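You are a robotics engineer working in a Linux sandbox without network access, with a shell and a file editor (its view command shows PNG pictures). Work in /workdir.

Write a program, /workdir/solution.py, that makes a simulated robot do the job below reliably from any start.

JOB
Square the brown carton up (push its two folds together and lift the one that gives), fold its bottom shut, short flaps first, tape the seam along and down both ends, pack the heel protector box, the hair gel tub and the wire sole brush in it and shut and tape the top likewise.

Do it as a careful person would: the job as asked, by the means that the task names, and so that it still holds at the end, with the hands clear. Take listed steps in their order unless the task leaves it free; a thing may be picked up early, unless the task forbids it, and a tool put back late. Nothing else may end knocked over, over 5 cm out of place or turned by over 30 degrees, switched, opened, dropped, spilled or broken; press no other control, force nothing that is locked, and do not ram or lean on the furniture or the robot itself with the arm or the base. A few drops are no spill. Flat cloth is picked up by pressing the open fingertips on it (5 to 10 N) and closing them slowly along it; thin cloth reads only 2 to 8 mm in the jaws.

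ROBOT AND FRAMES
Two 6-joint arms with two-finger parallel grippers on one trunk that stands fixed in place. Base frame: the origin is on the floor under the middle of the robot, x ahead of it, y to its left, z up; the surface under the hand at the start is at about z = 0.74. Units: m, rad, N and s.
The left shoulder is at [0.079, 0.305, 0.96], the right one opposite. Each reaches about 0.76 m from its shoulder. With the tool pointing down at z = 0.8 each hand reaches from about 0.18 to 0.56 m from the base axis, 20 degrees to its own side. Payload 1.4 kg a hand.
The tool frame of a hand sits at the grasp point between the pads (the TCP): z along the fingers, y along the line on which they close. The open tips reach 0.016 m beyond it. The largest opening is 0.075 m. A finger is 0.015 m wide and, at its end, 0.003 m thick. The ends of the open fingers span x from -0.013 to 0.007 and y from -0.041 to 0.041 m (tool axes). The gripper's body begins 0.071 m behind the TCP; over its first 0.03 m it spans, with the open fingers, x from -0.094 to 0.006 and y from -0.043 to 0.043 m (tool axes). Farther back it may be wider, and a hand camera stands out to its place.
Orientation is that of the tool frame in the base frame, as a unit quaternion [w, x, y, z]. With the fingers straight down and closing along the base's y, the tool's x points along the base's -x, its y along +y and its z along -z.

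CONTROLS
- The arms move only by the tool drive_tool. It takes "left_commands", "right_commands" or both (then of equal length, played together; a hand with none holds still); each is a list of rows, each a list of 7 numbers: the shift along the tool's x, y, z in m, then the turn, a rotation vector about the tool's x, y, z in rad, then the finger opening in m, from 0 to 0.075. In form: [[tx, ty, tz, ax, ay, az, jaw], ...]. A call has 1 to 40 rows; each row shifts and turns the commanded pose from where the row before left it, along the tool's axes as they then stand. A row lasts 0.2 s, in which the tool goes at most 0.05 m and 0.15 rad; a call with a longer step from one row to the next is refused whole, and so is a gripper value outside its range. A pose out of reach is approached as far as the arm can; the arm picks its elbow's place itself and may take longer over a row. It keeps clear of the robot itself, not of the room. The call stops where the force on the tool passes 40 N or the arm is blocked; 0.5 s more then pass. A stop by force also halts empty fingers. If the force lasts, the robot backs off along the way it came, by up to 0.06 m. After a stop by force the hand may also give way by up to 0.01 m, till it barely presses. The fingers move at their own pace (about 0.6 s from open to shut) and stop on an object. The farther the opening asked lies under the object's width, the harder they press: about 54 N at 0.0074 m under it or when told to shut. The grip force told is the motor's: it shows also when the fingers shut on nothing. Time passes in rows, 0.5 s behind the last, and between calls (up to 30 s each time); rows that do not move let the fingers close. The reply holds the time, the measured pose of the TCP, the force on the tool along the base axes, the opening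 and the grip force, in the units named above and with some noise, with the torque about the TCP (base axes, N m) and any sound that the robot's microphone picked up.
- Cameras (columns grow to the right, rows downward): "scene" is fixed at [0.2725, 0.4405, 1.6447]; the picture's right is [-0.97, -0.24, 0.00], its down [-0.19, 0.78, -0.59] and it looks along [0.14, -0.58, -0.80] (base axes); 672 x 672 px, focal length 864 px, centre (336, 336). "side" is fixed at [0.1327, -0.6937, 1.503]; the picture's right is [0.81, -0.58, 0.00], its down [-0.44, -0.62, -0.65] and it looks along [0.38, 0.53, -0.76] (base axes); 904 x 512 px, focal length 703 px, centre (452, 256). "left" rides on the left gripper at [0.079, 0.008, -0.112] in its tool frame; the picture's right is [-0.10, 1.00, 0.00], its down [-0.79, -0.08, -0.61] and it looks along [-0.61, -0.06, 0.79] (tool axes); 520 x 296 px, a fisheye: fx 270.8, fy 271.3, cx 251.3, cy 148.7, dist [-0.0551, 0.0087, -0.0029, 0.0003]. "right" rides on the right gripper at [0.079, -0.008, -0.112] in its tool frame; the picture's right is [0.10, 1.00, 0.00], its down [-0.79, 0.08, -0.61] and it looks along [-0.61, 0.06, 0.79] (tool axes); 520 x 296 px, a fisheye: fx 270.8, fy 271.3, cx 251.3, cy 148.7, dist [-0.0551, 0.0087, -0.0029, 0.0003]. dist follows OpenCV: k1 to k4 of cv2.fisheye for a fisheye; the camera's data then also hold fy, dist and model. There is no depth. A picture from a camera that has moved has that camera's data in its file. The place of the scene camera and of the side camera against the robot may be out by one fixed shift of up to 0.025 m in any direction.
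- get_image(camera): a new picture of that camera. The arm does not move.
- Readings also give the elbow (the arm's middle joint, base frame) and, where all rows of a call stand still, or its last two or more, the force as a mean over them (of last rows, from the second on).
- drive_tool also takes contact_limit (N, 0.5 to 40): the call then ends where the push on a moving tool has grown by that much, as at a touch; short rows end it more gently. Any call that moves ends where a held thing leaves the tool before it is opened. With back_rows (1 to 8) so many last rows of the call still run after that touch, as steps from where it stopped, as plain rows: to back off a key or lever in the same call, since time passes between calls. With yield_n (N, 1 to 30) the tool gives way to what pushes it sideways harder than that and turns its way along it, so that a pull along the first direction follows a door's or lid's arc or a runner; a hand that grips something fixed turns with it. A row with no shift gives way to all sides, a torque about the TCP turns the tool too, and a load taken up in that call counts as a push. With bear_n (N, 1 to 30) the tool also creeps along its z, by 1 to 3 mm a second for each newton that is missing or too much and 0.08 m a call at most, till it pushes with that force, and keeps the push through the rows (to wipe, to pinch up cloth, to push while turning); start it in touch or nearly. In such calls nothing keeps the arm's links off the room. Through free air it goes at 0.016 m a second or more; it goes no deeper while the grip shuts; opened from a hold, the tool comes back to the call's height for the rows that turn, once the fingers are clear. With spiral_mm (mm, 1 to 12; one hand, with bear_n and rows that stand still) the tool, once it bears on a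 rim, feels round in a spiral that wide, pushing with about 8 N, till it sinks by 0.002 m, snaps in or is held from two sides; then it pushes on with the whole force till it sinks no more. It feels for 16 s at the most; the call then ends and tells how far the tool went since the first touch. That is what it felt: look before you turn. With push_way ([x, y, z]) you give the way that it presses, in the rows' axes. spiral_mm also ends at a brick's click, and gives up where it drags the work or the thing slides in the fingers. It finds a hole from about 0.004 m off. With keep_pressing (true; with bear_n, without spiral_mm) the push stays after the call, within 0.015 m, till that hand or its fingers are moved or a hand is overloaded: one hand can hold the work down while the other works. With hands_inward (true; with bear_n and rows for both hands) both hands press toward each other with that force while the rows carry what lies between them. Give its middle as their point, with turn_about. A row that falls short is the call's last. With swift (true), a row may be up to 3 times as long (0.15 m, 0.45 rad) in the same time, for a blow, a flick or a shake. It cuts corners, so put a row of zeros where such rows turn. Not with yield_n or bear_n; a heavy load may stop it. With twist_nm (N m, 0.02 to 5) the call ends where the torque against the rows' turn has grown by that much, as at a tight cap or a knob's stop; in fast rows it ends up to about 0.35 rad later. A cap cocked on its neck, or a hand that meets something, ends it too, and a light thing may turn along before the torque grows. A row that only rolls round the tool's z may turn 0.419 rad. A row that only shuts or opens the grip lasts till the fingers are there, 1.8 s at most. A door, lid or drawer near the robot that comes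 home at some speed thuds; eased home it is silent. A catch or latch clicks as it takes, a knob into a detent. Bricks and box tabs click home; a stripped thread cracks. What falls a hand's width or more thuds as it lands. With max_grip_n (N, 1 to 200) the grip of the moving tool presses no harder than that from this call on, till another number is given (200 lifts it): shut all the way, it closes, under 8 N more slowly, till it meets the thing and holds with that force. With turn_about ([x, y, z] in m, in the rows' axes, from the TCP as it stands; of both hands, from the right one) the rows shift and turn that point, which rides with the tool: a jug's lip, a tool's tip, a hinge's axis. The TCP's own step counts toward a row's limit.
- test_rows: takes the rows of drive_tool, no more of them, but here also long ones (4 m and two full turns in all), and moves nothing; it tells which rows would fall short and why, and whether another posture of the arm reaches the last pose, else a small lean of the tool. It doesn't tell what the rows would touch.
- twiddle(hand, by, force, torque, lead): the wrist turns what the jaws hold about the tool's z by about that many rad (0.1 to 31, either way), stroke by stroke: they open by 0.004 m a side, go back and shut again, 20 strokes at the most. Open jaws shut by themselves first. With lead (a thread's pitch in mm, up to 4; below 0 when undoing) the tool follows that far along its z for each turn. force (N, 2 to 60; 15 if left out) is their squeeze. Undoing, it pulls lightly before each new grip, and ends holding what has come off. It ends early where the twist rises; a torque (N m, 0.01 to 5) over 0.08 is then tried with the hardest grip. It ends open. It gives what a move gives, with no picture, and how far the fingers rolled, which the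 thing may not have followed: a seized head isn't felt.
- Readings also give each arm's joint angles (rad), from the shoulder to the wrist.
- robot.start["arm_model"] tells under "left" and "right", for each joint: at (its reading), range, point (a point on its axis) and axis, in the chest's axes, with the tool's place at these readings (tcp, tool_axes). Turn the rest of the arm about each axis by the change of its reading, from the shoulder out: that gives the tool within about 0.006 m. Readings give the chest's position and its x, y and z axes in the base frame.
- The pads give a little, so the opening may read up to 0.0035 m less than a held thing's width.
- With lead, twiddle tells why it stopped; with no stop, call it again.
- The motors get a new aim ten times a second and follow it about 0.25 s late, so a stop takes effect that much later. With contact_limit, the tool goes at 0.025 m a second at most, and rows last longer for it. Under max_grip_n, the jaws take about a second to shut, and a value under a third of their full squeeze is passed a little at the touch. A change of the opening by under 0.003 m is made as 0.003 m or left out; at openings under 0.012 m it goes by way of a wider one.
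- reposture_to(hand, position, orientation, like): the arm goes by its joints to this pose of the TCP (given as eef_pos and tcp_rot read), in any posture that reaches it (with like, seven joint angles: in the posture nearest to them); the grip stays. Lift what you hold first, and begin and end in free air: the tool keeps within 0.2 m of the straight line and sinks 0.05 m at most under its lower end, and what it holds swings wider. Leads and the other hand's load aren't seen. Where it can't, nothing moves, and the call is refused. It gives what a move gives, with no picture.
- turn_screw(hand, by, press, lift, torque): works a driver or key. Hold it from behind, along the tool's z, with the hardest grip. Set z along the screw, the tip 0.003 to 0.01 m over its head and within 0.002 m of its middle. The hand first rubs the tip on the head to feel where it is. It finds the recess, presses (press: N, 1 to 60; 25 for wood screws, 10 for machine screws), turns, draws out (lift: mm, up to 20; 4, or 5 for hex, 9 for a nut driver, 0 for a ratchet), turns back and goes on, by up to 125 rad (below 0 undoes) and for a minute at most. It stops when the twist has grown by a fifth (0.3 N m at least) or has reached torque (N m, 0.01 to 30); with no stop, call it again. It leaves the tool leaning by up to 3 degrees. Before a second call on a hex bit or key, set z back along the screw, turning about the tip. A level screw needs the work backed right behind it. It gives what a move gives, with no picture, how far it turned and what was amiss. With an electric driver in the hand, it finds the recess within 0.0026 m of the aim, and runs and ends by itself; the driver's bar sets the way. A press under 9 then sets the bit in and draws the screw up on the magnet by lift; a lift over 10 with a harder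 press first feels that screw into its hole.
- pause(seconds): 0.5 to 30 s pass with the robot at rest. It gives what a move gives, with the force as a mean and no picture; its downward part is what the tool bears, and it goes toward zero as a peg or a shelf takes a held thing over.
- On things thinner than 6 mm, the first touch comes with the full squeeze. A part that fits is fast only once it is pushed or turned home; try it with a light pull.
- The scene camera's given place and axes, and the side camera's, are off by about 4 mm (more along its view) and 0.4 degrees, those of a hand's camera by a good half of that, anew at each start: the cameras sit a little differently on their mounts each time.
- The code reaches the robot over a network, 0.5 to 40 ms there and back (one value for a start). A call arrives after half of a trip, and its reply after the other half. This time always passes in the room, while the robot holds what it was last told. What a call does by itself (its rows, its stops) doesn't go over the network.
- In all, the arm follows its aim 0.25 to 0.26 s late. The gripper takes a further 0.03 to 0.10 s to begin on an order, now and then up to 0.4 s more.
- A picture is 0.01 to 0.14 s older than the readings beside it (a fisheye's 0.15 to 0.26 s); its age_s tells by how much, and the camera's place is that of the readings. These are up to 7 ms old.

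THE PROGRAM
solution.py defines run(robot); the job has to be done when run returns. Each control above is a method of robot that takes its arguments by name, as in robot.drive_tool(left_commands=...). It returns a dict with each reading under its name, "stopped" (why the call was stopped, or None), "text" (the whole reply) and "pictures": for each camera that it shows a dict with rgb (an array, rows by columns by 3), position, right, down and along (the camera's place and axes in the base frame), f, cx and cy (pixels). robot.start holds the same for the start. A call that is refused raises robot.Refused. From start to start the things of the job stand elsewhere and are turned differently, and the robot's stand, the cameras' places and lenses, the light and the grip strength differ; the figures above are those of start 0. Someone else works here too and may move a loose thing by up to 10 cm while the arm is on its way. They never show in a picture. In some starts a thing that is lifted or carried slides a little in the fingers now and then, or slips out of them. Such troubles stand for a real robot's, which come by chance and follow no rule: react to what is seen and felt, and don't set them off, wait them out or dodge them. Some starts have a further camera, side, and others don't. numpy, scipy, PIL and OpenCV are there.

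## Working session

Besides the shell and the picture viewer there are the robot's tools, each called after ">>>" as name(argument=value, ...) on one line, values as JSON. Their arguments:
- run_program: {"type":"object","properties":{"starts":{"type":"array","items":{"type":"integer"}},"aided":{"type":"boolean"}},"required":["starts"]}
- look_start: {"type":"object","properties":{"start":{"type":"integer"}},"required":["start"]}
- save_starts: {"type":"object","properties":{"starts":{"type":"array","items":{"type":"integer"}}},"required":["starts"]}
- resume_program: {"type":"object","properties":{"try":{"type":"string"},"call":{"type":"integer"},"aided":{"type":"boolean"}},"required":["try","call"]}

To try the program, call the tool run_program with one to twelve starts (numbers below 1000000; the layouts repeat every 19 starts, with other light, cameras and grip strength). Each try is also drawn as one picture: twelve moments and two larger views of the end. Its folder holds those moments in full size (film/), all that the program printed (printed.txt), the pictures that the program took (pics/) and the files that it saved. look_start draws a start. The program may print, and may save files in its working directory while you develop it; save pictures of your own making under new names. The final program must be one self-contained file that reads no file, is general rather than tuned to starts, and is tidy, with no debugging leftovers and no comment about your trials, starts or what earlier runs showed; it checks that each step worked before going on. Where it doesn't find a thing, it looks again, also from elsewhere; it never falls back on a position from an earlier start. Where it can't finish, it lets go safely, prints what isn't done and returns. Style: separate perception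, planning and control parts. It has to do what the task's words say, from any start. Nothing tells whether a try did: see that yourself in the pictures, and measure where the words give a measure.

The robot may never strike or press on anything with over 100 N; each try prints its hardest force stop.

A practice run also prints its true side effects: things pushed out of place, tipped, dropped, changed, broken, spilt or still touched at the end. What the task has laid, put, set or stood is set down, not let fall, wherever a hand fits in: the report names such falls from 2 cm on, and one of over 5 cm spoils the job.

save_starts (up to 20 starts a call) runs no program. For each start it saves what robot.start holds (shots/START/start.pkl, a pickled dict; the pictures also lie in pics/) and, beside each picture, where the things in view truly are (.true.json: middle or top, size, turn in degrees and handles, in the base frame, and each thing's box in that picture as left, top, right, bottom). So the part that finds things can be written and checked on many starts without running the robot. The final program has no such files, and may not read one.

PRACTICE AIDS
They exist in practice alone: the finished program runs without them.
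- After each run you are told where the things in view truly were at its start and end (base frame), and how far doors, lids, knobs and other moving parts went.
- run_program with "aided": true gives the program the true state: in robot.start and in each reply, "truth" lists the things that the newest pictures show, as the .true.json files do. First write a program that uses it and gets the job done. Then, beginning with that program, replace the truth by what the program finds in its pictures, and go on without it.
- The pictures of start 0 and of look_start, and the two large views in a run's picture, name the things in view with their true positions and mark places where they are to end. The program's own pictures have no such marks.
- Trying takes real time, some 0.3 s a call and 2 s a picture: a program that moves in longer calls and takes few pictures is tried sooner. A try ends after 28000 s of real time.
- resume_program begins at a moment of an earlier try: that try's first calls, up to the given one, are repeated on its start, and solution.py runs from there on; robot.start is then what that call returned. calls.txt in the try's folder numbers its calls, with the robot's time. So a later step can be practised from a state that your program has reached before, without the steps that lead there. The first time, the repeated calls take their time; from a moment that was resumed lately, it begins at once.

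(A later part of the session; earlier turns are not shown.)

```bash
cd /workdir; cat src/a_geom.py src/b0_camera.py src/b1_things.py
```

```text
import math

import cv2
import numpy as np
from scipy import ndimage, optimize
from scipy.spatial.transform import Rotation

# =============================================================================
# Geometry
# =============================================================================

X, Y, Z = np.eye(3)
DEG = math.pi / 180


def vec(*v):
    return np.array(v, float)


def unit(v):
    v = np.asarray(v, float)
    return v / np.linalg.norm(v, axis=-1, keepdims=True)


def wrap(a):
    return (a + math.pi) % (2 * math.pi) - math.pi


def rot(turn):
    """The matrix of a rotation vector, or a stack of them."""
    turn = np.asarray(turn, float)
    if turn.ndim == 1:
        return cv2.Rodrigues(turn)[0]
    return Rotation.from_rotvec(turn.reshape(-1, 3)).as_matrix().reshape(*turn.shape, 3)


def rotvec(R):
    return Rotation.from_matrix(R).as_rotvec()


def pose(p=(0, 0, 0), R=np.eye(3)):
    p = np.asarray(p, float)
    T = np.zeros(np.broadcast_shapes(p.shape[:-1], R.shape[:-2]) + (4, 4))
    T[..., :3, :3], T[..., :3, 3], T[..., 3, 3] = R, p, 1
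    return T


def inverse(T):
    R = np.swapaxes(T[..., :3, :3], -1, -2)
    return pose(-(R @ T[..., :3, 3:])[..., 0], R)


def apply(T, points):
    """Points moved by a pose; a stack of poses gives a stack of results."""
    points = np.asarray(points, float)
    shift = T[..., :3, 3] if points.ndim == 1 else T[..., None, :3, 3]
    return points @ np.swapaxes(T[..., :3, :3], -1, -2) + shift


def shifted(T, shift):
    return pose(T[..., :3, 3] + shift, T[..., :3, :3])


def turn_about(point, turn):
    R = rot(turn)
    return pose(point - R @ point, R)


def blend(A, B, s):
    turn = rotvec(A[:3, :3].T @ B[:3, :3])
    return pose((1 - s) * A[:3, 3] + s * B[:3, 3], A[:3, :3] @ rot(s * turn))


def gap(A, B):
    """Distance and angle between two poses."""
    return (float(np.linalg.norm(A[:3, 3] - B[:3, 3])),
            float(np.linalg.norm(rotvec(A[:3, :3].T @ B[:3, :3]))))


def yaw_of(T):
    return math.atan2(T[1, 0], T[0, 0])


def axes(z, y):
    """Tool axes with the fingers along z, closing along y as nearly as can be."""
    z = unit(z)
    x = unit(np.cross(y, z))
    return np.stack(np.broadcast_arrays(x, np.cross(z, x), z), -1)


def hand(yaw=0.0, pitch=0.0, lean=0.0):
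    """Fingers down, facing yaw; then their tips swung forward (pitch) and to the left (lean)."""
    return rot(Z * yaw) @ rot(X * lean) @ rot(-Y * pitch) @ np.diag([-1.0, 1.0, -1.0])


class Kinematics:
    """Closed-form model of one arm, with the measures that the robot tells."""

    def __init__(self, model, chest):
        used = [0, 1, 3, 4, 5, 6]
        self.at = np.array(model["at"])[used]
        self.limits = np.array(model["range"])[used]
        self.points = np.array(model["point"])[used] + chest
        self.axes = np.array([unit(a) for a in np.array(model["axis"])[used]])
        self.twists = np.zeros((6, 4, 4))
        self.twists[:, :3, :3] = np.cross(np.eye(3), self.axes[:, None])
        self.twists[:, :3, 3] = np.cross(self.points, self.axes)
        self.home = pose(np.array(model["tcp"]) + chest,
                         Rotation.from_matrix(np.array(model["tool_axes"]).T).as_matrix())
        base, shoulder, elbow, wrist, _, roll = self.points
        along = self.home[:3, 2]
        centre = roll + along * ((self.points[4] - roll) @ along)
        self.centre = apply(inverse(self.home), centre)
        self.base = base
        self.shoulder = (np.linalg.norm((shoulder - base)[:2]), shoulder[2])
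        self.links = [np.linalg.norm(b - a) for a, b in ((shoulder, elbow), (elbow, wrist), (wrist, centre))]
        self.signs, self.zero = np.ones(6), np.zeros(6)
        angles = self._angles(self.home)[0]
        for i in range(6):
            moved = self.forward(self.at + 0.05 * np.eye(6)[i])
            self.signs[i] = np.sign(self._angles(moved)[0][i] - angles[i])
        self.zero = self.at - self.signs * angles

    def frames(self, q):
        """The rigid motion of every link away from the posture of the model."""
        turns = (q - self.at)[..., None, None]
        steps = np.eye(4) + np.sin(turns) * self.twists + (1 - np.cos(turns)) * (self.twists @ self.twists)
        for i in range(1, 6):
            steps[..., i, :, :] = steps[..., i - 1, :, :] @ steps[..., i, :, :]
        return steps

    def forward(self, q):
        return self.frames(q)[..., -1, :, :] @ self.home

    def jacobian(self, q, point):
        """Six columns: how a point on the tool shifts (top) and the tool turns (bottom) with each joint."""
        frames = self.frames(q)
        axis = (frames[..., :3, :3] @ self.axes[:, :, None])[..., 0]
        on_axis = (frames[..., :3, :3] @ self.points[:, :, None])[..., 0] + frames[..., :3, 3]
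        return np.swapaxes(np.concatenate([np.cross(axis, point[..., None, :] - on_axis), axis], -1), -1, -2)

    def _angles(self, T):
        """Angles of the links in the arm's plane, and how much stretch is left (m)."""
        centre = apply(T, self.centre) - self.base * vec(1, 1, 0)
        heading = np.arctan2(centre[..., 1], centre[..., 0])
        local = rot(-heading[..., None] * Z) @ T[..., :3, :3]
        x, z = local[..., 0], local[..., 2]
        third = np.arctan2(z[..., 0], z[..., 2]) % (2 * math.pi)
        swing = np.arcsin(np.clip(z[..., 1], -1, 1))
        normal = np.cos(third)[..., None] * X - np.sin(third)[..., None] * Z
        roll = np.arctan2((np.cross(normal, x) * z).sum(-1), (normal * x).sum(-1))
        a, b, c = self.links
        r = np.hypot(centre[..., 0], centre[..., 1]) - self.shoulder[0] - c * np.sin(third)
        h = centre[..., 2] - self.shoulder[1] - c * np.cos(third)
        d = np.hypot(r, h)
        bend = np.arccos(np.clip((d * d - a * a - b * b) / (2 * a * b), -1, 1))
        first = np.arctan2(r, h) - np.arctan2(b * np.sin(bend), a + b * np.cos(bend))
        return np.stack([heading, first, bend, wrap(third - first - bend), swing, roll], -1), a + b - d

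    def joints(self, T):
        return self.zero + self.signs * self._angles(T)[0]

    def slack(self, q):
        """How far (rad) a posture is from the nearest joint limit, or from a straight elbow."""
        return np.minimum(np.minimum(q - self.limits[:, 0], self.limits[:, 1] - q).min(-1), q[..., 2] - 0.3)

    def margin(self, T):
        """The slack at a tool pose; below 0 the pose is out of reach."""
        angles, stretch = self._angles(T)
        return np.minimum(self.slack(self.zero + self.signs * angles), 50 * stretch - 0.1)


# =============================================================================
# Perception
# =============================================================================

class View:
    """One picture with the camera that took it."""

    def __init__(self, picture, name=""):
        self.name = name
        self.rgb = np.ascontiguousarray(picture["rgb"])
        self.height, self.width = self.rgb.shape[:2]
        turn = np.column_stack([picture["right"], picture["down"], picture["along"]])
        self.pose = pose(picture["position"], Rotation.from_matrix(turn).as_matrix())
        self.focal = vec(picture["f"], picture.get("fy", picture["f"]))
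        self.centre = vec(picture["cx"], picture["cy"]) - 0.5
        self.dist = np.array(picture["dist"]) if picture.get("model") == "fisheye" else None

    @property
    def place(self):
        return self.pose[:3, 3]

    def _bent(self, angle):
        a2 = angle * angle
        k = self.dist
        return angle * (1 + a2 * (k[0] + a2 * (k[1] + a2 * (k[2] + a2 * k[3]))))

    def project(self, points):
        p = (np.asarray(points, float) - self.place) @ self.pose[:3, :3]
        if self.dist is None:
            return p[..., :2] / np.maximum(p[..., 2:], 1e-6) * self.focal + self.centre
        r = np.maximum(np.linalg.norm(p[..., :2], axis=-1, keepdims=True), 1e-9)
        angle = np.minimum(np.arctan2(r, p[..., 2:]), 1.7)
        return p[..., :2] / r * self._bent(angle) * self.focal + self.centre

    def rays(self, pixels):
        d = (np.asarray(pixels, float) - self.centre) / self.focal
        if self.dist is None:
            p = np.concatenate([d, np.ones_like(d[..., :1])], -1)
            p /= np.linalg.norm(p, axis=-1, keepdims=True)
        else:
            r = np.maximum(np.linalg.norm(d, axis=-1, keepdims=True), 1e-9)
            angle = r.copy()
            for _ in range(8):
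                angle = angle + (r - self._bent(angle))
            p = np.concatenate([d / r * np.sin(angle), np.cos(angle)], -1)
        return p @ self.pose[:3, :3].T

    def on_level(self, pixels, z):
        """Where the pixels' rays meet the level plane at that height."""
        d = self.rays(pixels)
        return self.place + d * ((z - self.place[2]) / np.minimum(d[..., 2:], -1e-6))

    def inside(self, pixels, border=0):
        return ((pixels[..., 0] >= border) & (pixels[..., 0] <= self.width - 1 - border)
                & (pixels[..., 1] >= border) & (pixels[..., 1] <= self.height - 1 - border))

    def sample(self, image, points):
        """The image's values at a two-dimensional array of points in space."""
        pixels = np.clip(self.project(points), -9, 4000).astype(np.float32)
        return cv2.remap(image, pixels[..., 0], pixels[..., 1], cv2.INTER_LINEAR)


TABLE = 0.74
RIGHT, FAR, LEFT, NEAR = range(4)


class Block:
    """A box that the arms keep clear of."""

    def __init__(self, frame, size):
        self.frame, self.half = frame, np.asarray(size, float) / 2


TABLE_TOP = Block(pose((0.73, 0, TABLE - 0.05)), (1.0, 2.4, 0.1))


class Carton:
    """The carton: origin in its middle, x along the long walls, z from the bottom to the top.

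    Sides 0 to 3 face +x, +y, -x and -y. The ends are -1 (bottom) and 1 (top). The skew is how far the short walls
    are from square, and a flap's angle counts inward from the plane of its wall.
    """

    LENGTH, WIDTH, CARD, FLAP = 0.2, 0.13, 0.0036, 0.066
    HINGE = (0.0443, 0.0482)  # from the middle to the flaps of a short and of a long wall

    def __init__(self, frame, skew=0.0, flaps=None):
        self.frame, self.skew = frame, skew
        self.flaps = {end: np.zeros(4) if flaps is None else np.array(flaps[end], float) for end in (-1, 1)}

    def moved(self, frame):
        return Carton(frame, self.skew, self.flaps)

    def folded(self, angles):
        """The same carton with some of the flaps at its +z end, by side, at other angles."""
        other = self.moved(self.frame)
        for side, angle in angles.items():
            other.flaps[1][side] = angle
        return other

    @classmethod
    def lying(cls, x, y, yaw, skew=0.0):
        """The carton on its near wall, whose middle is at x and y, with the +z end to the right of its x."""
        turn = rot(Z * yaw) @ rot(X * math.pi / 2)
        middle = vec(math.sin(skew), math.cos(skew), 0) * cls.WIDTH / 2 + Y * cls.CARD
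        return cls(pose(vec(x, y, TABLE) + turn @ middle, turn), skew)

    def standing(self, x, y, yaw):
        """The same carton stood on its -z end."""
        shut = self.flaps[-1][FAR] > 45 * DEG
        return self.moved(pose((x, y, TABLE + self.HINGE[1] + (self.CARD if shut else self.FLAP)), rot(Z * yaw)))

    def flipped(self):
        """The same carton with the names of its two ends exchanged."""
        flaps = {end: self.flaps[-end][[RIGHT, NEAR, LEFT, FAR]] for end in (-1, 1)}
        return Carton(self.frame @ pose(R=rot(X * math.pi)), -self.skew, flaps)

    def reversed(self):
        """The same carton with the names of its opposite sides exchanged."""
        return Carton(self.frame @ pose(R=rot(Z * math.pi)), self.skew, {end: np.roll(self.flaps[end], 2) for end in (-1, 1)})

    @property
    def foot(self):
        """Of a lying carton: x, y and yaw of the wall that it lies on."""
        return (*self.wall(NEAR)[:2, 3], yaw_of(self.frame))

    def span(self, side):
        return self.LENGTH if side % 2 else self.WIDTH

    def wall(self, side, end=1):
        """A wall's frame: origin in the middle of its inner face, y outward, z toward that end."""
        sin, cos = math.sin(self.skew), math.cos(self.skew)
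        sign = 1 if side < 2 else -1
        middle, out = (vec(sin, cos, 0) * self.WIDTH / 2, Y) if side % 2 else (X * self.LENGTH / 2, vec(cos, -sin, 0))
        return self.frame @ pose(sign * middle, axes(Z * end, sign * out))

    def flap(self, side, end, angle=None):
        """A flap's frame: origin in the middle of its hinge, y outward, z toward its free edge."""
        angle = self.flaps[end][side] if angle is None else angle
        return self.wall(side, end) @ pose(Z * self.HINGE[side % 2], rot(X * angle))

    def panels(self):
        """The walls (side, 0) and the flaps (side, end) as blocks."""
        out = {}
        for side in range(4):
            out[side, 0] = Block(self.wall(side) @ pose(Y * self.CARD / 2),
                                 (self.span(side), self.CARD, 2 * self.HINGE[side % 2]))
            for end in (-1, 1):
                out[side, end] = Block(self.flap(side, end) @ pose((0, self.CARD / 2, self.FLAP / 2)),
                                       (self.span(side) - 0.005, self.CARD, self.FLAP))
        return out
```

```bash
cd /workdir; cat src/b8_space.py src/b9_plans.py
```

```text
# =============================================================================
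# Planning: the room that the arms need
# =============================================================================

class Body:
    """The links and the hand of one arm as balls: rows of x, y, z and radius."""

    UPRIGHT = vec(0, 0, math.pi / 2, 0, math.pi / 2, 0)
    # Link, and the ball's place ahead of and above the shoulder in the upright posture.
    LINKS = [(0, 0, 0, 0.05), (1, 0, 0.09, 0.04), (1, 0, 0.18, 0.04), (1, 0, 0.264, 0.052), (2, 0.05, 0.315, 0.048),
             (2, 0.11, 0.324, 0.036), (2, 0.155, 0.324, 0.036), (2, 0.2, 0.324, 0.036), (2, 0.245, 0.324, 0.046),
             (3, 0.315, 0.372, 0.038), (4, 0.319, 0.324, 0.038)]
    PALM = ([(-0.044, 0, -0.128, 0.033), (0.08, 0, -0.114, 0.018), (0.045, 0, -0.12, 0.008), (0.015, 0, -0.125, 0.008)]
            + [(x, y, -0.084, 0.019) for x in (-0.077, -0.044, -0.011) for y in (-0.026, 0, 0.026)])
    FINGER = np.array([(-0.003, 0.002, 0.011, 0.005), (-0.004, 0.003, 0.0, 0.007), (-0.008, 0.005, -0.015, 0.009),
                       (-0.009, 0.007, -0.033, 0.011), (-0.026, 0.007, -0.036, 0.011), (-0.012, 0.009, -0.056, 0.013),
                       (-0.04, 0.009, -0.056, 0.013), (-0.068, 0.009, -0.06, 0.013)])
    ENDS = 8  # so many of the last balls are the slim ends of the two fingers
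    GUARD = vec(*[0.008] * 9, 0.026, 0.01)  # the robot keeps its links so much farther from the other arm

    def __init__(self, kin):
        self.kin = kin
        back = [inverse(T) for T in kin.frames(self.UPRIGHT)]
        shoulder = apply(inverse(back[0]), kin.points[1])
        self.owner = [link[0] for link in self.LINKS]
        self.centres = np.array([(*apply(back[i], shoulder + vec(x, 0, z)), 1) for i, x, z, _ in self.LINKS])
        self.radii = [link[3] for link in self.LINKS]

    def hand(self, jaw):
        fingers = np.stack([(self.FINGER + vec(0, jaw / 2, 0, 0)) * vec(1, s, 1, 1) for s in (1, -1)], 1)
        return np.vstack([self.PALM, fingers[::-1].reshape(-1, 4)])

    def balls(self, q, held):
        """The arm's balls in a posture, followed by those that ride on the tool."""
        frames = self.kin.frames(q)
        links = (frames[..., self.owner, :, :] @ self.centres[:, :, None])[..., 0]
        links[..., 3] = self.radii
        return np.concatenate([links, placed(frames[..., -1, :, :] @ self.kin.home, held)], -2)


def placed(T, balls):
    balls = np.asarray(balls, float).reshape(-1, 4)
    centres = apply(T, balls[:, :3])
    return np.concatenate([centres, np.broadcast_to(balls[:, 3:], centres.shape[:-1] + (1,))], -1)


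def guarded(balls):
    """An arm's balls as large as the other arm has to take them."""
    balls = balls.copy()
    balls[..., :len(Body.GUARD), 3] += Body.GUARD
    return balls


def apart(a, b):
    """The least distance between two sets of balls."""
    p, q = a[..., :3], b[..., :3]
    squares = (p * p).sum(-1)[..., None] + (q * q).sum(-1)[..., None, :] - 2 * p @ np.swapaxes(q, -1, -2)
    return (np.sqrt(np.maximum(squares, 0)) - a[..., :, None, 3] - b[..., None, :, 3]).min((-1, -2))


class Obstacles:
    """Blocks to keep clear of, blocks that the fingertips may touch, and perhaps the other arm's balls."""

    ARM_GAP = 0.006

    def __init__(self, blocks, balls=None, touched=()):
        self.count = len(blocks)
        blocks = [*blocks, *touched]
        back = inverse(np.array([b.frame for b in blocks]))
        self.turns, self.shifts = back[:, :3, :3].reshape(-1, 3).T, back[:, :3, 3].ravel()
        self.halves = np.array([b.half for b in blocks]).ravel()
        self.balls = balls

    def distances(self, balls):
        """Rows for the balls, columns for the blocks."""
        d = np.abs(balls[..., :3] @ self.turns + self.shifts) - self.halves
        x, y, z = d[..., 0::3], d[..., 1::3], d[..., 2::3]
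        outside = np.sqrt(np.maximum(x, 0) ** 2 + np.maximum(y, 0) ** 2 + np.maximum(z, 0) ** 2)
        d = outside + np.minimum(np.maximum(np.maximum(x, y), z), 0) - balls[..., 3:]
        d[..., -Body.ENDS:, self.count:] = np.inf
        return d

    def room(self, balls):
        room = self.distances(balls).min((-1, -2))
        return room if self.balls is None else np.minimum(room, apart(guarded(balls), self.balls) - self.ARM_GAP)


def find_route(body, held, obstacles, start, goal, wanted=0.03):
    """Postures that lead from one posture to another with room to spare, or None."""
    kin = body.kin
    low, high = np.minimum(kin.limits[:, 0] + 0.1, np.minimum(start, goal)), np.maximum(kin.limits[:, 1] - 0.1, np.maximum(start, goal))
    low[2] = min(0.5, start[2], goal[2])
    weights = vec(0.45, 0.45, 0.35, 0.2, 0.17, 0.08)
    ends = [(q, obstacles.room(body.balls(q, held)) - 0.002) for q in (start, goal)]
    rng = np.random.default_rng(0)

    def length(a, b):
        return np.linalg.norm((a - b) * weights, axis=-1)

    def fits(q):
        need = min(wanted, *(room + 0.15 * length(q, end) for end, room in ends))
        balls = body.balls(q, held)
        return obstacles.room(balls) >= need and np.linalg.norm(balls[len(body.LINKS) - 1, :2] - kin.base[:2]) > 0.1

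    def clear(a, b):
        count = math.ceil(length(a, b) / 0.012)
        return all(fits(a + (b - a) * k / count) for k in rng.permutation(count) + 1)

    def chain(tree, i):
        return [] if i is None else chain(tree, tree[1][i]) + [tree[0][i]]

    if clear(start, goal):
        return [start, goal]
    trees = [([start], [None]), ([goal], [None])]
    for attempt in range(1500):
        (nodes, parents), (others, _) = trees[attempt % 2], trees[1 - attempt % 2]
        spread = 0.25 + attempt / 1000
        target = np.clip(start + rng.uniform(-0.1, 1.1) * (goal - start) + rng.normal(0, spread, 6), low, high)
        near = int(length(np.array(nodes), target).argmin())
        q = nodes[near] + (target - nodes[near]) * min(1.0, rng.uniform(0.04, 0.2) / max(length(nodes[near], target), 1e-9))
        if not clear(nodes[near], q):
            continue
        nodes.append(q)
        parents.append(near)
        meet = int(length(np.array(others), q).argmin())
        if clear(q, others[meet]):
            i, j = (len(nodes) - 1, meet) if attempt % 2 == 0 else (meet, len(nodes) - 1)
            route = chain(trees[0], i) + chain(trees[1], j)[::-1]
            break
    else:
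        return None
    for _ in range(40):
        i, j = sorted(rng.integers(0, len(route) - 1, 2))
        a, b = (route[k] + rng.uniform() * (route[k + 1] - route[k]) for k in (i, j))
        if i < j and clear(a, b):
            route = route[:i + 1] + [a, b] + route[j + 1:]
    short = [0]
    while short[-1] < len(route) - 1:
        short.append(next(k for k in range(len(route) - 1, short[-1], -1)
                          if k == short[-1] + 1 or clear(route[short[-1]], route[k])))
    return [route[k] for k in short]


# =============================================================================
# Planning: how to hold the hand
# =============================================================================

def spread_turns():
    """Tool axes spread evenly over all ways in which the fingers point down or level."""
    out = []
    for slant in np.arange(0, 100, 9) * DEG:
        for heading in np.linspace(0, 2 * math.pi, max(1, round(36 * math.sin(slant))), endpoint=False):
            lean = rot(vec(math.sin(heading), -math.cos(heading), 0) * slant)
            out += [lean @ hand(roll) for roll in np.arange(-180, 180, 15) * DEG]
    return np.array(out)


TURNS = spread_turns()
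TIP = vec(-0.003, 0, 0.016)  # the middle of the ends of the fingers
OPEN, SHUT, PINCH_JAW = 0.075, 0.0, 0.05
CLASP, CLASP_JAW = 12.0, 0.05  # the push and the opening with which two hands hold the carton between them
ALL = object()


def turns_about(y, slants=np.arange(-90, 91, 5) * DEG):
    """Tool axes for fingers that close along a level line, either way round."""
    return np.concatenate([rot(np.outer(slants, y)) @ axes(-Z, y * sign) for sign in (1, -1)])


def touching(point, normal, turns, jaw=0.0):
    """Tool poses whose fingertips just touch a face over one of its points."""
    proud = np.abs(normal @ turns)[..., :2] @ vec(0.007, jaw / 2 + 0.003)
    return pose(point + proud[..., None] * normal - turns @ TIP, turns)


class Stage:
    """One moment of a move: the poses to choose from, the push to exert and what stands round the arm."""

    def __init__(self, poses, space, push=np.zeros(3)):
        self.poses, self.space, self.push = poses, space, push


def choose(arm, stages, jaw, cost=0.0, least=0.0):
    """The pick among the stages' poses that leaves most reach and room, as a path; None where there is none."""
    margin = np.min([arm.kin.margin(s.poses) for s in stages], 0)
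    able = np.flatnonzero((margin > 0.05) & np.isfinite(cost))
    if not len(able):
        return None
    margin = np.min([arm.margin(s.poses[able], s.push) for s in stages], 0)
    score = np.where(margin > 0.05, 3 * np.minimum(margin, 0.3), -np.inf) - np.broadcast_to(cost, len(stages[0].poses))[able]
    order = np.argsort(-score)[:1200]
    able, score, held = able[order], score[order], arm.held(jaw)
    room = np.min([s.space.room(arm.body.balls(arm.kin.joints(s.poses[able]), held)) for s in stages], 0)
    score = np.where(room >= least, score + 75 * np.minimum(room, 0.02), -np.inf)
    best = int(score.argmax())
    arm.note = (round(float(margin[order][best]), 2), round(float(room[best]), 4), round(float(room.max()), 4))
    return [(s.poses[able[best]], s.push) for s in stages] if np.isfinite(score[best]) else None


def around(blocks, carton=None, touched=(), balls=None):
    """The blocks, the table and the carton as obstacles; the fingertips may touch the table and the panels named."""
    panels = carton.panels() if carton else {}
    touched = panels if touched is ALL else touched
    return Obstacles([*blocks, *(b for k, b in panels.items() if k not in touched)], balls,
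                     [TABLE_TOP, *(panels[k] for k in touched)])


def clearance(carton, blocks):
    """How far the carton's panels stay from the blocks."""
    grid = np.array([(x, 0, z) for x in (-1, -0.5, 0, 0.5, 1) for z in (-1, 0, 1)])
    points = np.vstack([apply(panel.frame, grid * panel.half) for panel in carton.panels().values()])
    return Obstacles(blocks).distances(np.column_stack([points, np.zeros(len(points))])).min() if blocks else np.inf


def each(choices, turns):
    """Every one of the choices with every one of the turns, as two arrays of equal length."""
    choices = np.asarray(choices, float)
    return np.repeat(choices, len(turns), 0), np.tile(turns, (len(choices), 1, 1))


def balls_along(arm, path, jaw):
    return [arm.balls(T, jaw) for T, _ in path]


# =============================================================================
# Planning: squaring the carton and moving it
# =============================================================================

SQUEEZES = np.array([(2, 8), (3, 16), (5, 20), (9, 20), (14, 20), (20, 18), (28, 16), (38, 14), (50, 11), (65, 9), (80, 8),
                     (92, 6), (102, 3)]) * (DEG, 1)  # opening of the sleeve, and the push between its folds
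OVERBEND = np.array([105, 115, 125, 135, 141]) * DEG


def plan_slide(left, right, sheet, goal, blocks):
    """Paths for two fingertips that press on the flat carton and drag it to another place."""
    spots = np.array([(x, 0.007, z) for x in (-0.13, -0.065, 0, 0.065, 0.13) for z in (-0.085, 0, 0.085)])
    places = [sheet.moved(blend(sheet.frame, goal.frame, s)) for s in np.linspace(0, 1, 5)]
    paths, pivot = {}, None
    for arm, outward in ((left, Y), (right, -Y)):
        spot, turns = each(spots, TURNS[TURNS[:, 2, 2] < -0.6][::3])
        cost = 1.0 + turns[:, 2, 2] - 4 * (spot @ (sheet.frame[:3, :3] + goal.frame[:3, :3]).T) @ outward
        if pivot is not None:
            cost = np.where(np.linalg.norm(spot - pivot, axis=1) > 0.16, cost, np.inf)
        others = balls_along(left, paths[left], SHUT) if paths else [None] * 9
        moments = [(places[0], 0.035, 0), (places[0], 0, 0), *((c, 0, 8) for c in places), (goal, 0, 0), (goal, 0.035, 0)]
        paths[arm] = choose(arm, [Stage(touching(apply(c.frame, spot) + Z * h, Z, turns), around(blocks, c, ALL, balls), -Z * push)
                                  for (c, h, push), balls in zip(moments, others)], SHUT, cost, 0.004)
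        if paths[arm] is None:
            return None
        pivot = apply(inverse(sheet.frame), apply(paths[arm][1][0], TIP))
    return paths


def plan_squeeze(left, right, sheet, blocks, gauge, lean):
    """Paths that push the folds together: the left fingertip stays on the table and the right one lifts its fold.

    A fold gives only if it is pushed at the height of its crease. Both hands lean outward with one finger on the table,
    so that the edge of the other finger is at that height; gauge is the opening of the right hand for this. The right
    one goes on alone till the sleeve is bent so far over that it springs back to square, and then lets it come up.
    """
    u = sheet.frame[:3, 0]
    v = np.cross(Z, u)
    near_fold = vec(*sheet.foot[:2], TABLE + Carton.CARD) - u * Carton.LENGTH / 2
    yaws, signs = np.tile(np.arange(-24, 25, 4) * DEG, 2), np.repeat([1, -1], 13)

    def wall(opening):
        return u * math.cos(opening) + Z * math.sin(opening)

    def diagonal(opening):
        return u * Carton.LENGTH + wall(opening) * Carton.WIDTH

    def stage(edge, slant, jaw, opening, push):
        turns = rot(np.outer(yaws, Z)) @ rot(v * slant) @ axes(-Z, np.outer(signs, u))
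        to_edge = TIP - np.sign(slant) * np.outer(signs, Y) * (jaw / 2 + 0.003)
        back = np.sign(slant) * np.outer(0.007 * np.abs(np.sin(yaws)), u)
        sleeve = Carton.lying(*sheet.foot, math.pi / 2 - opening)
        return Stage(pose(edge + back - (turns @ to_edge[..., None])[..., 0], turns), around(blocks, sleeve, ALL), push)

    def far_stage(opening, push, offset=0.0):
        slant = np.interp(opening, (50 * DEG, 135 * DEG), (35 * DEG, 12 * DEG))
        return stage(near_fold + diagonal(opening) + offset, slant, gauge, opening, push)

    flat = SQUEEZES[0, 0]
    stages = [stage(near_fold + Z * h - u * 0.016, -lean, SHUT, flat, -Z * push) for h, push in ((0.04, 0), (0, 3))]
    stages += [stage(near_fold, -lean, SHUT, min(a, 85 * DEG), unit(diagonal(a)) @ u * u * push - Z * 3) for a, push in SQUEEZES]
    near = choose(left, stages, SHUT, np.abs(yaws))
    stages = [far_stage(flat, -Z * push, Z * h + u * 0.016) for h, push in ((0.04, 0), (0, 3))]
    stages += [far_stage(a, -unit(diagonal(a)) * push - Z * 3 * (a == flat)) for a, push in SQUEEZES]
    stages += [far_stage(a, -wall(a) * 6 + np.cross(wall(a), v) * 4.5) for a in OVERBEND]
    stages += [far_stage(a * DEG, -wall(a * DEG) * push, Z * h) for a, push, h in ((120, 3, 0), (100, 1, 0.003), (85, 0, 0.01))]
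    far = choose(right, stages, gauge, np.abs(yaws))
    return None if near is None or far is None else {left: near, right: far}


def plan_carry(arm, carton, goal, blocks, balls):
    """A path for a hand that pinches a long flap at the +z end, lifts the carton, turns it and sets it down.

    The hand cannot be held level near the table, so it bends the flap of a lying carton up a little as it takes it.
    """
    lying = carton.frame[2, 2] < 0.5
    level = TABLE + 0.15 if lying else carton.frame[2, 3] + 0.02
    lifted = [shifted(T, Z * (level - T[2, 3])) for T in (carton.frame, goal)]
    places = [*(blend(*lifted, s) for s in np.linspace(0.2 * lying, 1, 7)), shifted(goal, -Z * 0.003)]
    if min(clearance(carton.moved(T), blocks) for T in places) < 0.008:
        return None
    slants = np.arange(-75, 76, 5) * DEG
    inward = np.outer(np.sin(slants), X) - np.outer(np.cos(slants), Z)
    along, turns = each(np.arange(-0.06, 0.061, 0.02), np.concatenate([axes(inward, Y), axes(inward, -Y)]))
    pinch = pose(np.outer(along, X) + vec(0, Carton.CARD / 2, 0.048), turns)
    bend = -18 * DEG * lying
    moments = [(carton.frame, bend, 0.055), (carton.frame, bend, 0), *((T, 0, 0) for T in places), (places[-1], 0, 0.055)]
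    for side in (FAR,) if lying else (FAR, NEAR):
        stages = []
        for T, angle, back in moments:
            there = carton.moved(T)
            solid = [panel for key, panel in there.panels().items() if key != (side, 1)]
            grip = there.flap(side, 1, there.flaps[1][side] + angle) @ pinch @ pose(-Z * back)
            stages.append(Stage(grip, around(blocks + solid, balls=balls)))
        path = choose(arm, stages, PINCH_JAW, 6 * np.abs(along) + 0.5 * np.abs(turns[:, 0, 2]), 0.002)
        if path:
            return path
    return None


# =============================================================================
# Planning: shutting the flaps
# =============================================================================

SHORTS_IN = {LEFT: 90 * DEG, RIGHT: 90 * DEG}
TRAPPING = 42 * DEG  # from this angle on a long flap holds the short ones down


def fold_stages(states, side, spot, turns, blocks, others):
    """Stages for a fingertip on a spot of a flap (its x counts along the carton), through the carton's states."""
    stages = []
    for i, (carton, balls) in enumerate(zip([states[0], *states], [others[0], *others])):
        flap = carton.flap(side, 1)
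        along = np.sign(flap[:3, 0] @ carton.frame[:3, 1 - side % 2])
        point = apply(flap, vec(spot[0] * along, Carton.CARD + 0.02 * (i == 0), spot[1]))
        touched = [(side, 0)] + [(k, 1) for k in range(4) if k == side or carton.flaps[1][k] > 70 * DEG]
        stages.append(Stage(touching(point, flap[:3, 1], turns), around(blocks, carton, touched, balls)))
    return stages


def glancing(states, side, turns):
    """A cost for fingers that would meet a flap with their sides rather than with their tips."""
    into = np.array([-turns[:, :, 2] @ carton.flap(side, 1)[:3, 1] for carton in states])
    return np.where(into.min(0) < -0.3, np.inf, 2 * np.maximum(0, 0.25 - into).mean(0))


def plan_short_flaps(left, right, carton, blocks):
    """Paths that fold both short flaps in, after which the open right hand holds both of them down.

    That hand leans: its lower finger folds the right flap and its upper one lands on the left flap.
    """
    u, f = carton.frame[:3, 0], carton.frame[:3, 1]
    states = [carton.folded({LEFT: max(a, carton.flaps[1][LEFT]), RIGHT: max(a, carton.flaps[1][RIGHT])})
              for a in np.array([0, 25, 50, 75, 97]) * DEG]
    turns = np.array([rot(Z * yaw) @ rot(u * pitch) @ rot(f * lean) @ axes(-Z, u * sign) for sign in (1, -1)
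                      for yaw in np.array([-12, 0, 12]) * DEG for pitch in np.arange(-40, 41, 5) * DEG
                      for lean in np.array([20, 25, 30]) * DEG])
    aside, turns = each([-0.01, 0, 0.01, 0.02], turns)
    lower = turns[:, :, 1] * np.sign(turns[:, :, 1] @ u)[:, None] * (OPEN / 2 + 0.002)

    def hand_at(point):
        return pose(point + np.outer(aside, f) - turns @ TIP, turns)

    stages = [Stage(hand_at(apply(state.flap(RIGHT, 1), (0, Carton.CARD + off, 0.047)) - lower),
                    around(blocks, state, [(RIGHT, 1)])) for state, off in zip([states[0], *states], [0.02] + [0.002] * 5)]
    holding = hand_at(apply(carton.frame, (-0.047, 0, Carton.HINGE[0])) + lower)
    held = carton.folded({LEFT: 95 * DEG, RIGHT: 125 * DEG})
    for state, back in ((held, 0), (held.folded({NEAR: TRAPPING}), 0), (held.folded({NEAR: TRAPPING}), 0.075)):
        stages.append(Stage(holding @ pose(-Z * back), around(blocks, state, [(LEFT, 1), (RIGHT, 1)])))
    paths = {right: choose(right, stages, OPEN, 10 * np.abs(aside), -0.004)}
    if paths[right] is None:
        return None
    others = balls_along(right, paths[right], OPEN)[1:7]
    states.append(states[-1])
    stages = fold_stages(states, LEFT, (-0.005, 0.034), TURNS, blocks, others)
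    stages.append(Stage(shifted(stages[-1].poses, Z * 0.04 - u * 0.04), around(blocks, held, (), others[-1])))
    paths[left] = choose(left, stages, SHUT, glancing(states, LEFT, TURNS), -0.004)
    return None if paths[left] is None else paths


def plan_roll(arm, carton, blocks, balls):
    """A path for fingers that pinch the near flap at its left end and turn it in about its hinge."""
    along = np.sign(carton.flap(NEAR, 1)[:3, 0] @ carton.frame[:3, 0])
    slants = np.arange(40, 131, 5) * DEG
    inward = np.outer(np.sin(slants), X * along) - np.outer(np.cos(slants), Z)
    pinch = pose((-along * 0.078, Carton.CARD / 2, 0.047), np.concatenate([axes(inward, Y), axes(inward, -Y)]))
    back = pinch @ pose(-Z * 0.055)
    first = carton.flaps[1][NEAR]
    moments = [(first, back, 0), (first, pinch, 0), *((a, pinch, 5) for a in np.linspace(first, max(first, TRAPPING), 4)[1:])]
    moments += [(a * DEG, pinch, 5) for a in (56, 70, 82)] + [(66 * DEG, pinch, 2), (50 * DEG, pinch, 0), (50 * DEG, back, 0)]
    stages = []
    for i, (angle, grip, push) in enumerate(moments):
        state = carton.folded({**SHORTS_IN, NEAR: angle})
        solid = [panel for key, panel in state.panels().items() if key not in ((NEAR, 1), (LEFT, 1))]
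        stages.append(Stage(state.flap(NEAR, 1) @ grip, around(blocks + solid, balls=balls if i < 5 else None), -Z * push))
    return choose(arm, stages, 0.01, 0.3 * np.tile(np.abs(slants - 75 * DEG), 2), -0.016)


def plan_far_flap(arm, carton, blocks, balls):
    """A path for a fingertip that folds the far flap in and lets it come up again."""
    first = carton.flaps[1][FAR]
    states = [carton.folded({**SHORTS_IN, FAR: a}) for a in np.linspace(first, 90 * DEG, 8)]
    stages = fold_stages(states, FAR, (0.02, 0.05), TURNS, blocks, [balls] * len(states))
    stages += [stages[-3], stages[-4], Stage(shifted(stages[-4].poses, Z * 0.04), stages[-4].space)]
    return choose(arm, stages, SHUT, glancing(states, FAR, TURNS))


CLAMPING = [(0.055, OPEN), (0.03, OPEN), (0.02, 0.07), (0.012, 0.055), (0.006, 0.04), (0, 0.03), (-0.003, 0.03)]


def plan_clamp(arm, carton, blocks):
    """A path for open fingers that come down on both long flaps and draw together as these shut."""
    u, f = carton.frame[:3, 0], carton.frame[:3, 1]
    turns = turns_about(f)
    shut = around(blocks, carton.folded(dict.fromkeys(range(4), 90 * DEG)), ALL)
    seam = apply(carton.frame, (-0.05, 0, Carton.HINGE[1] + Carton.CARD))
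    stages = [Stage(touching(seam + Z * height, Z, turns), shut) for height, _ in CLAMPING]
    stages.append(Stage(stages[-1].poses, shut, -Z * 14))
    path = choose(arm, stages, 0.06, 2 * np.abs(turns[:, :, 2] @ u - 0.65))
    return path and path[:-1]
```

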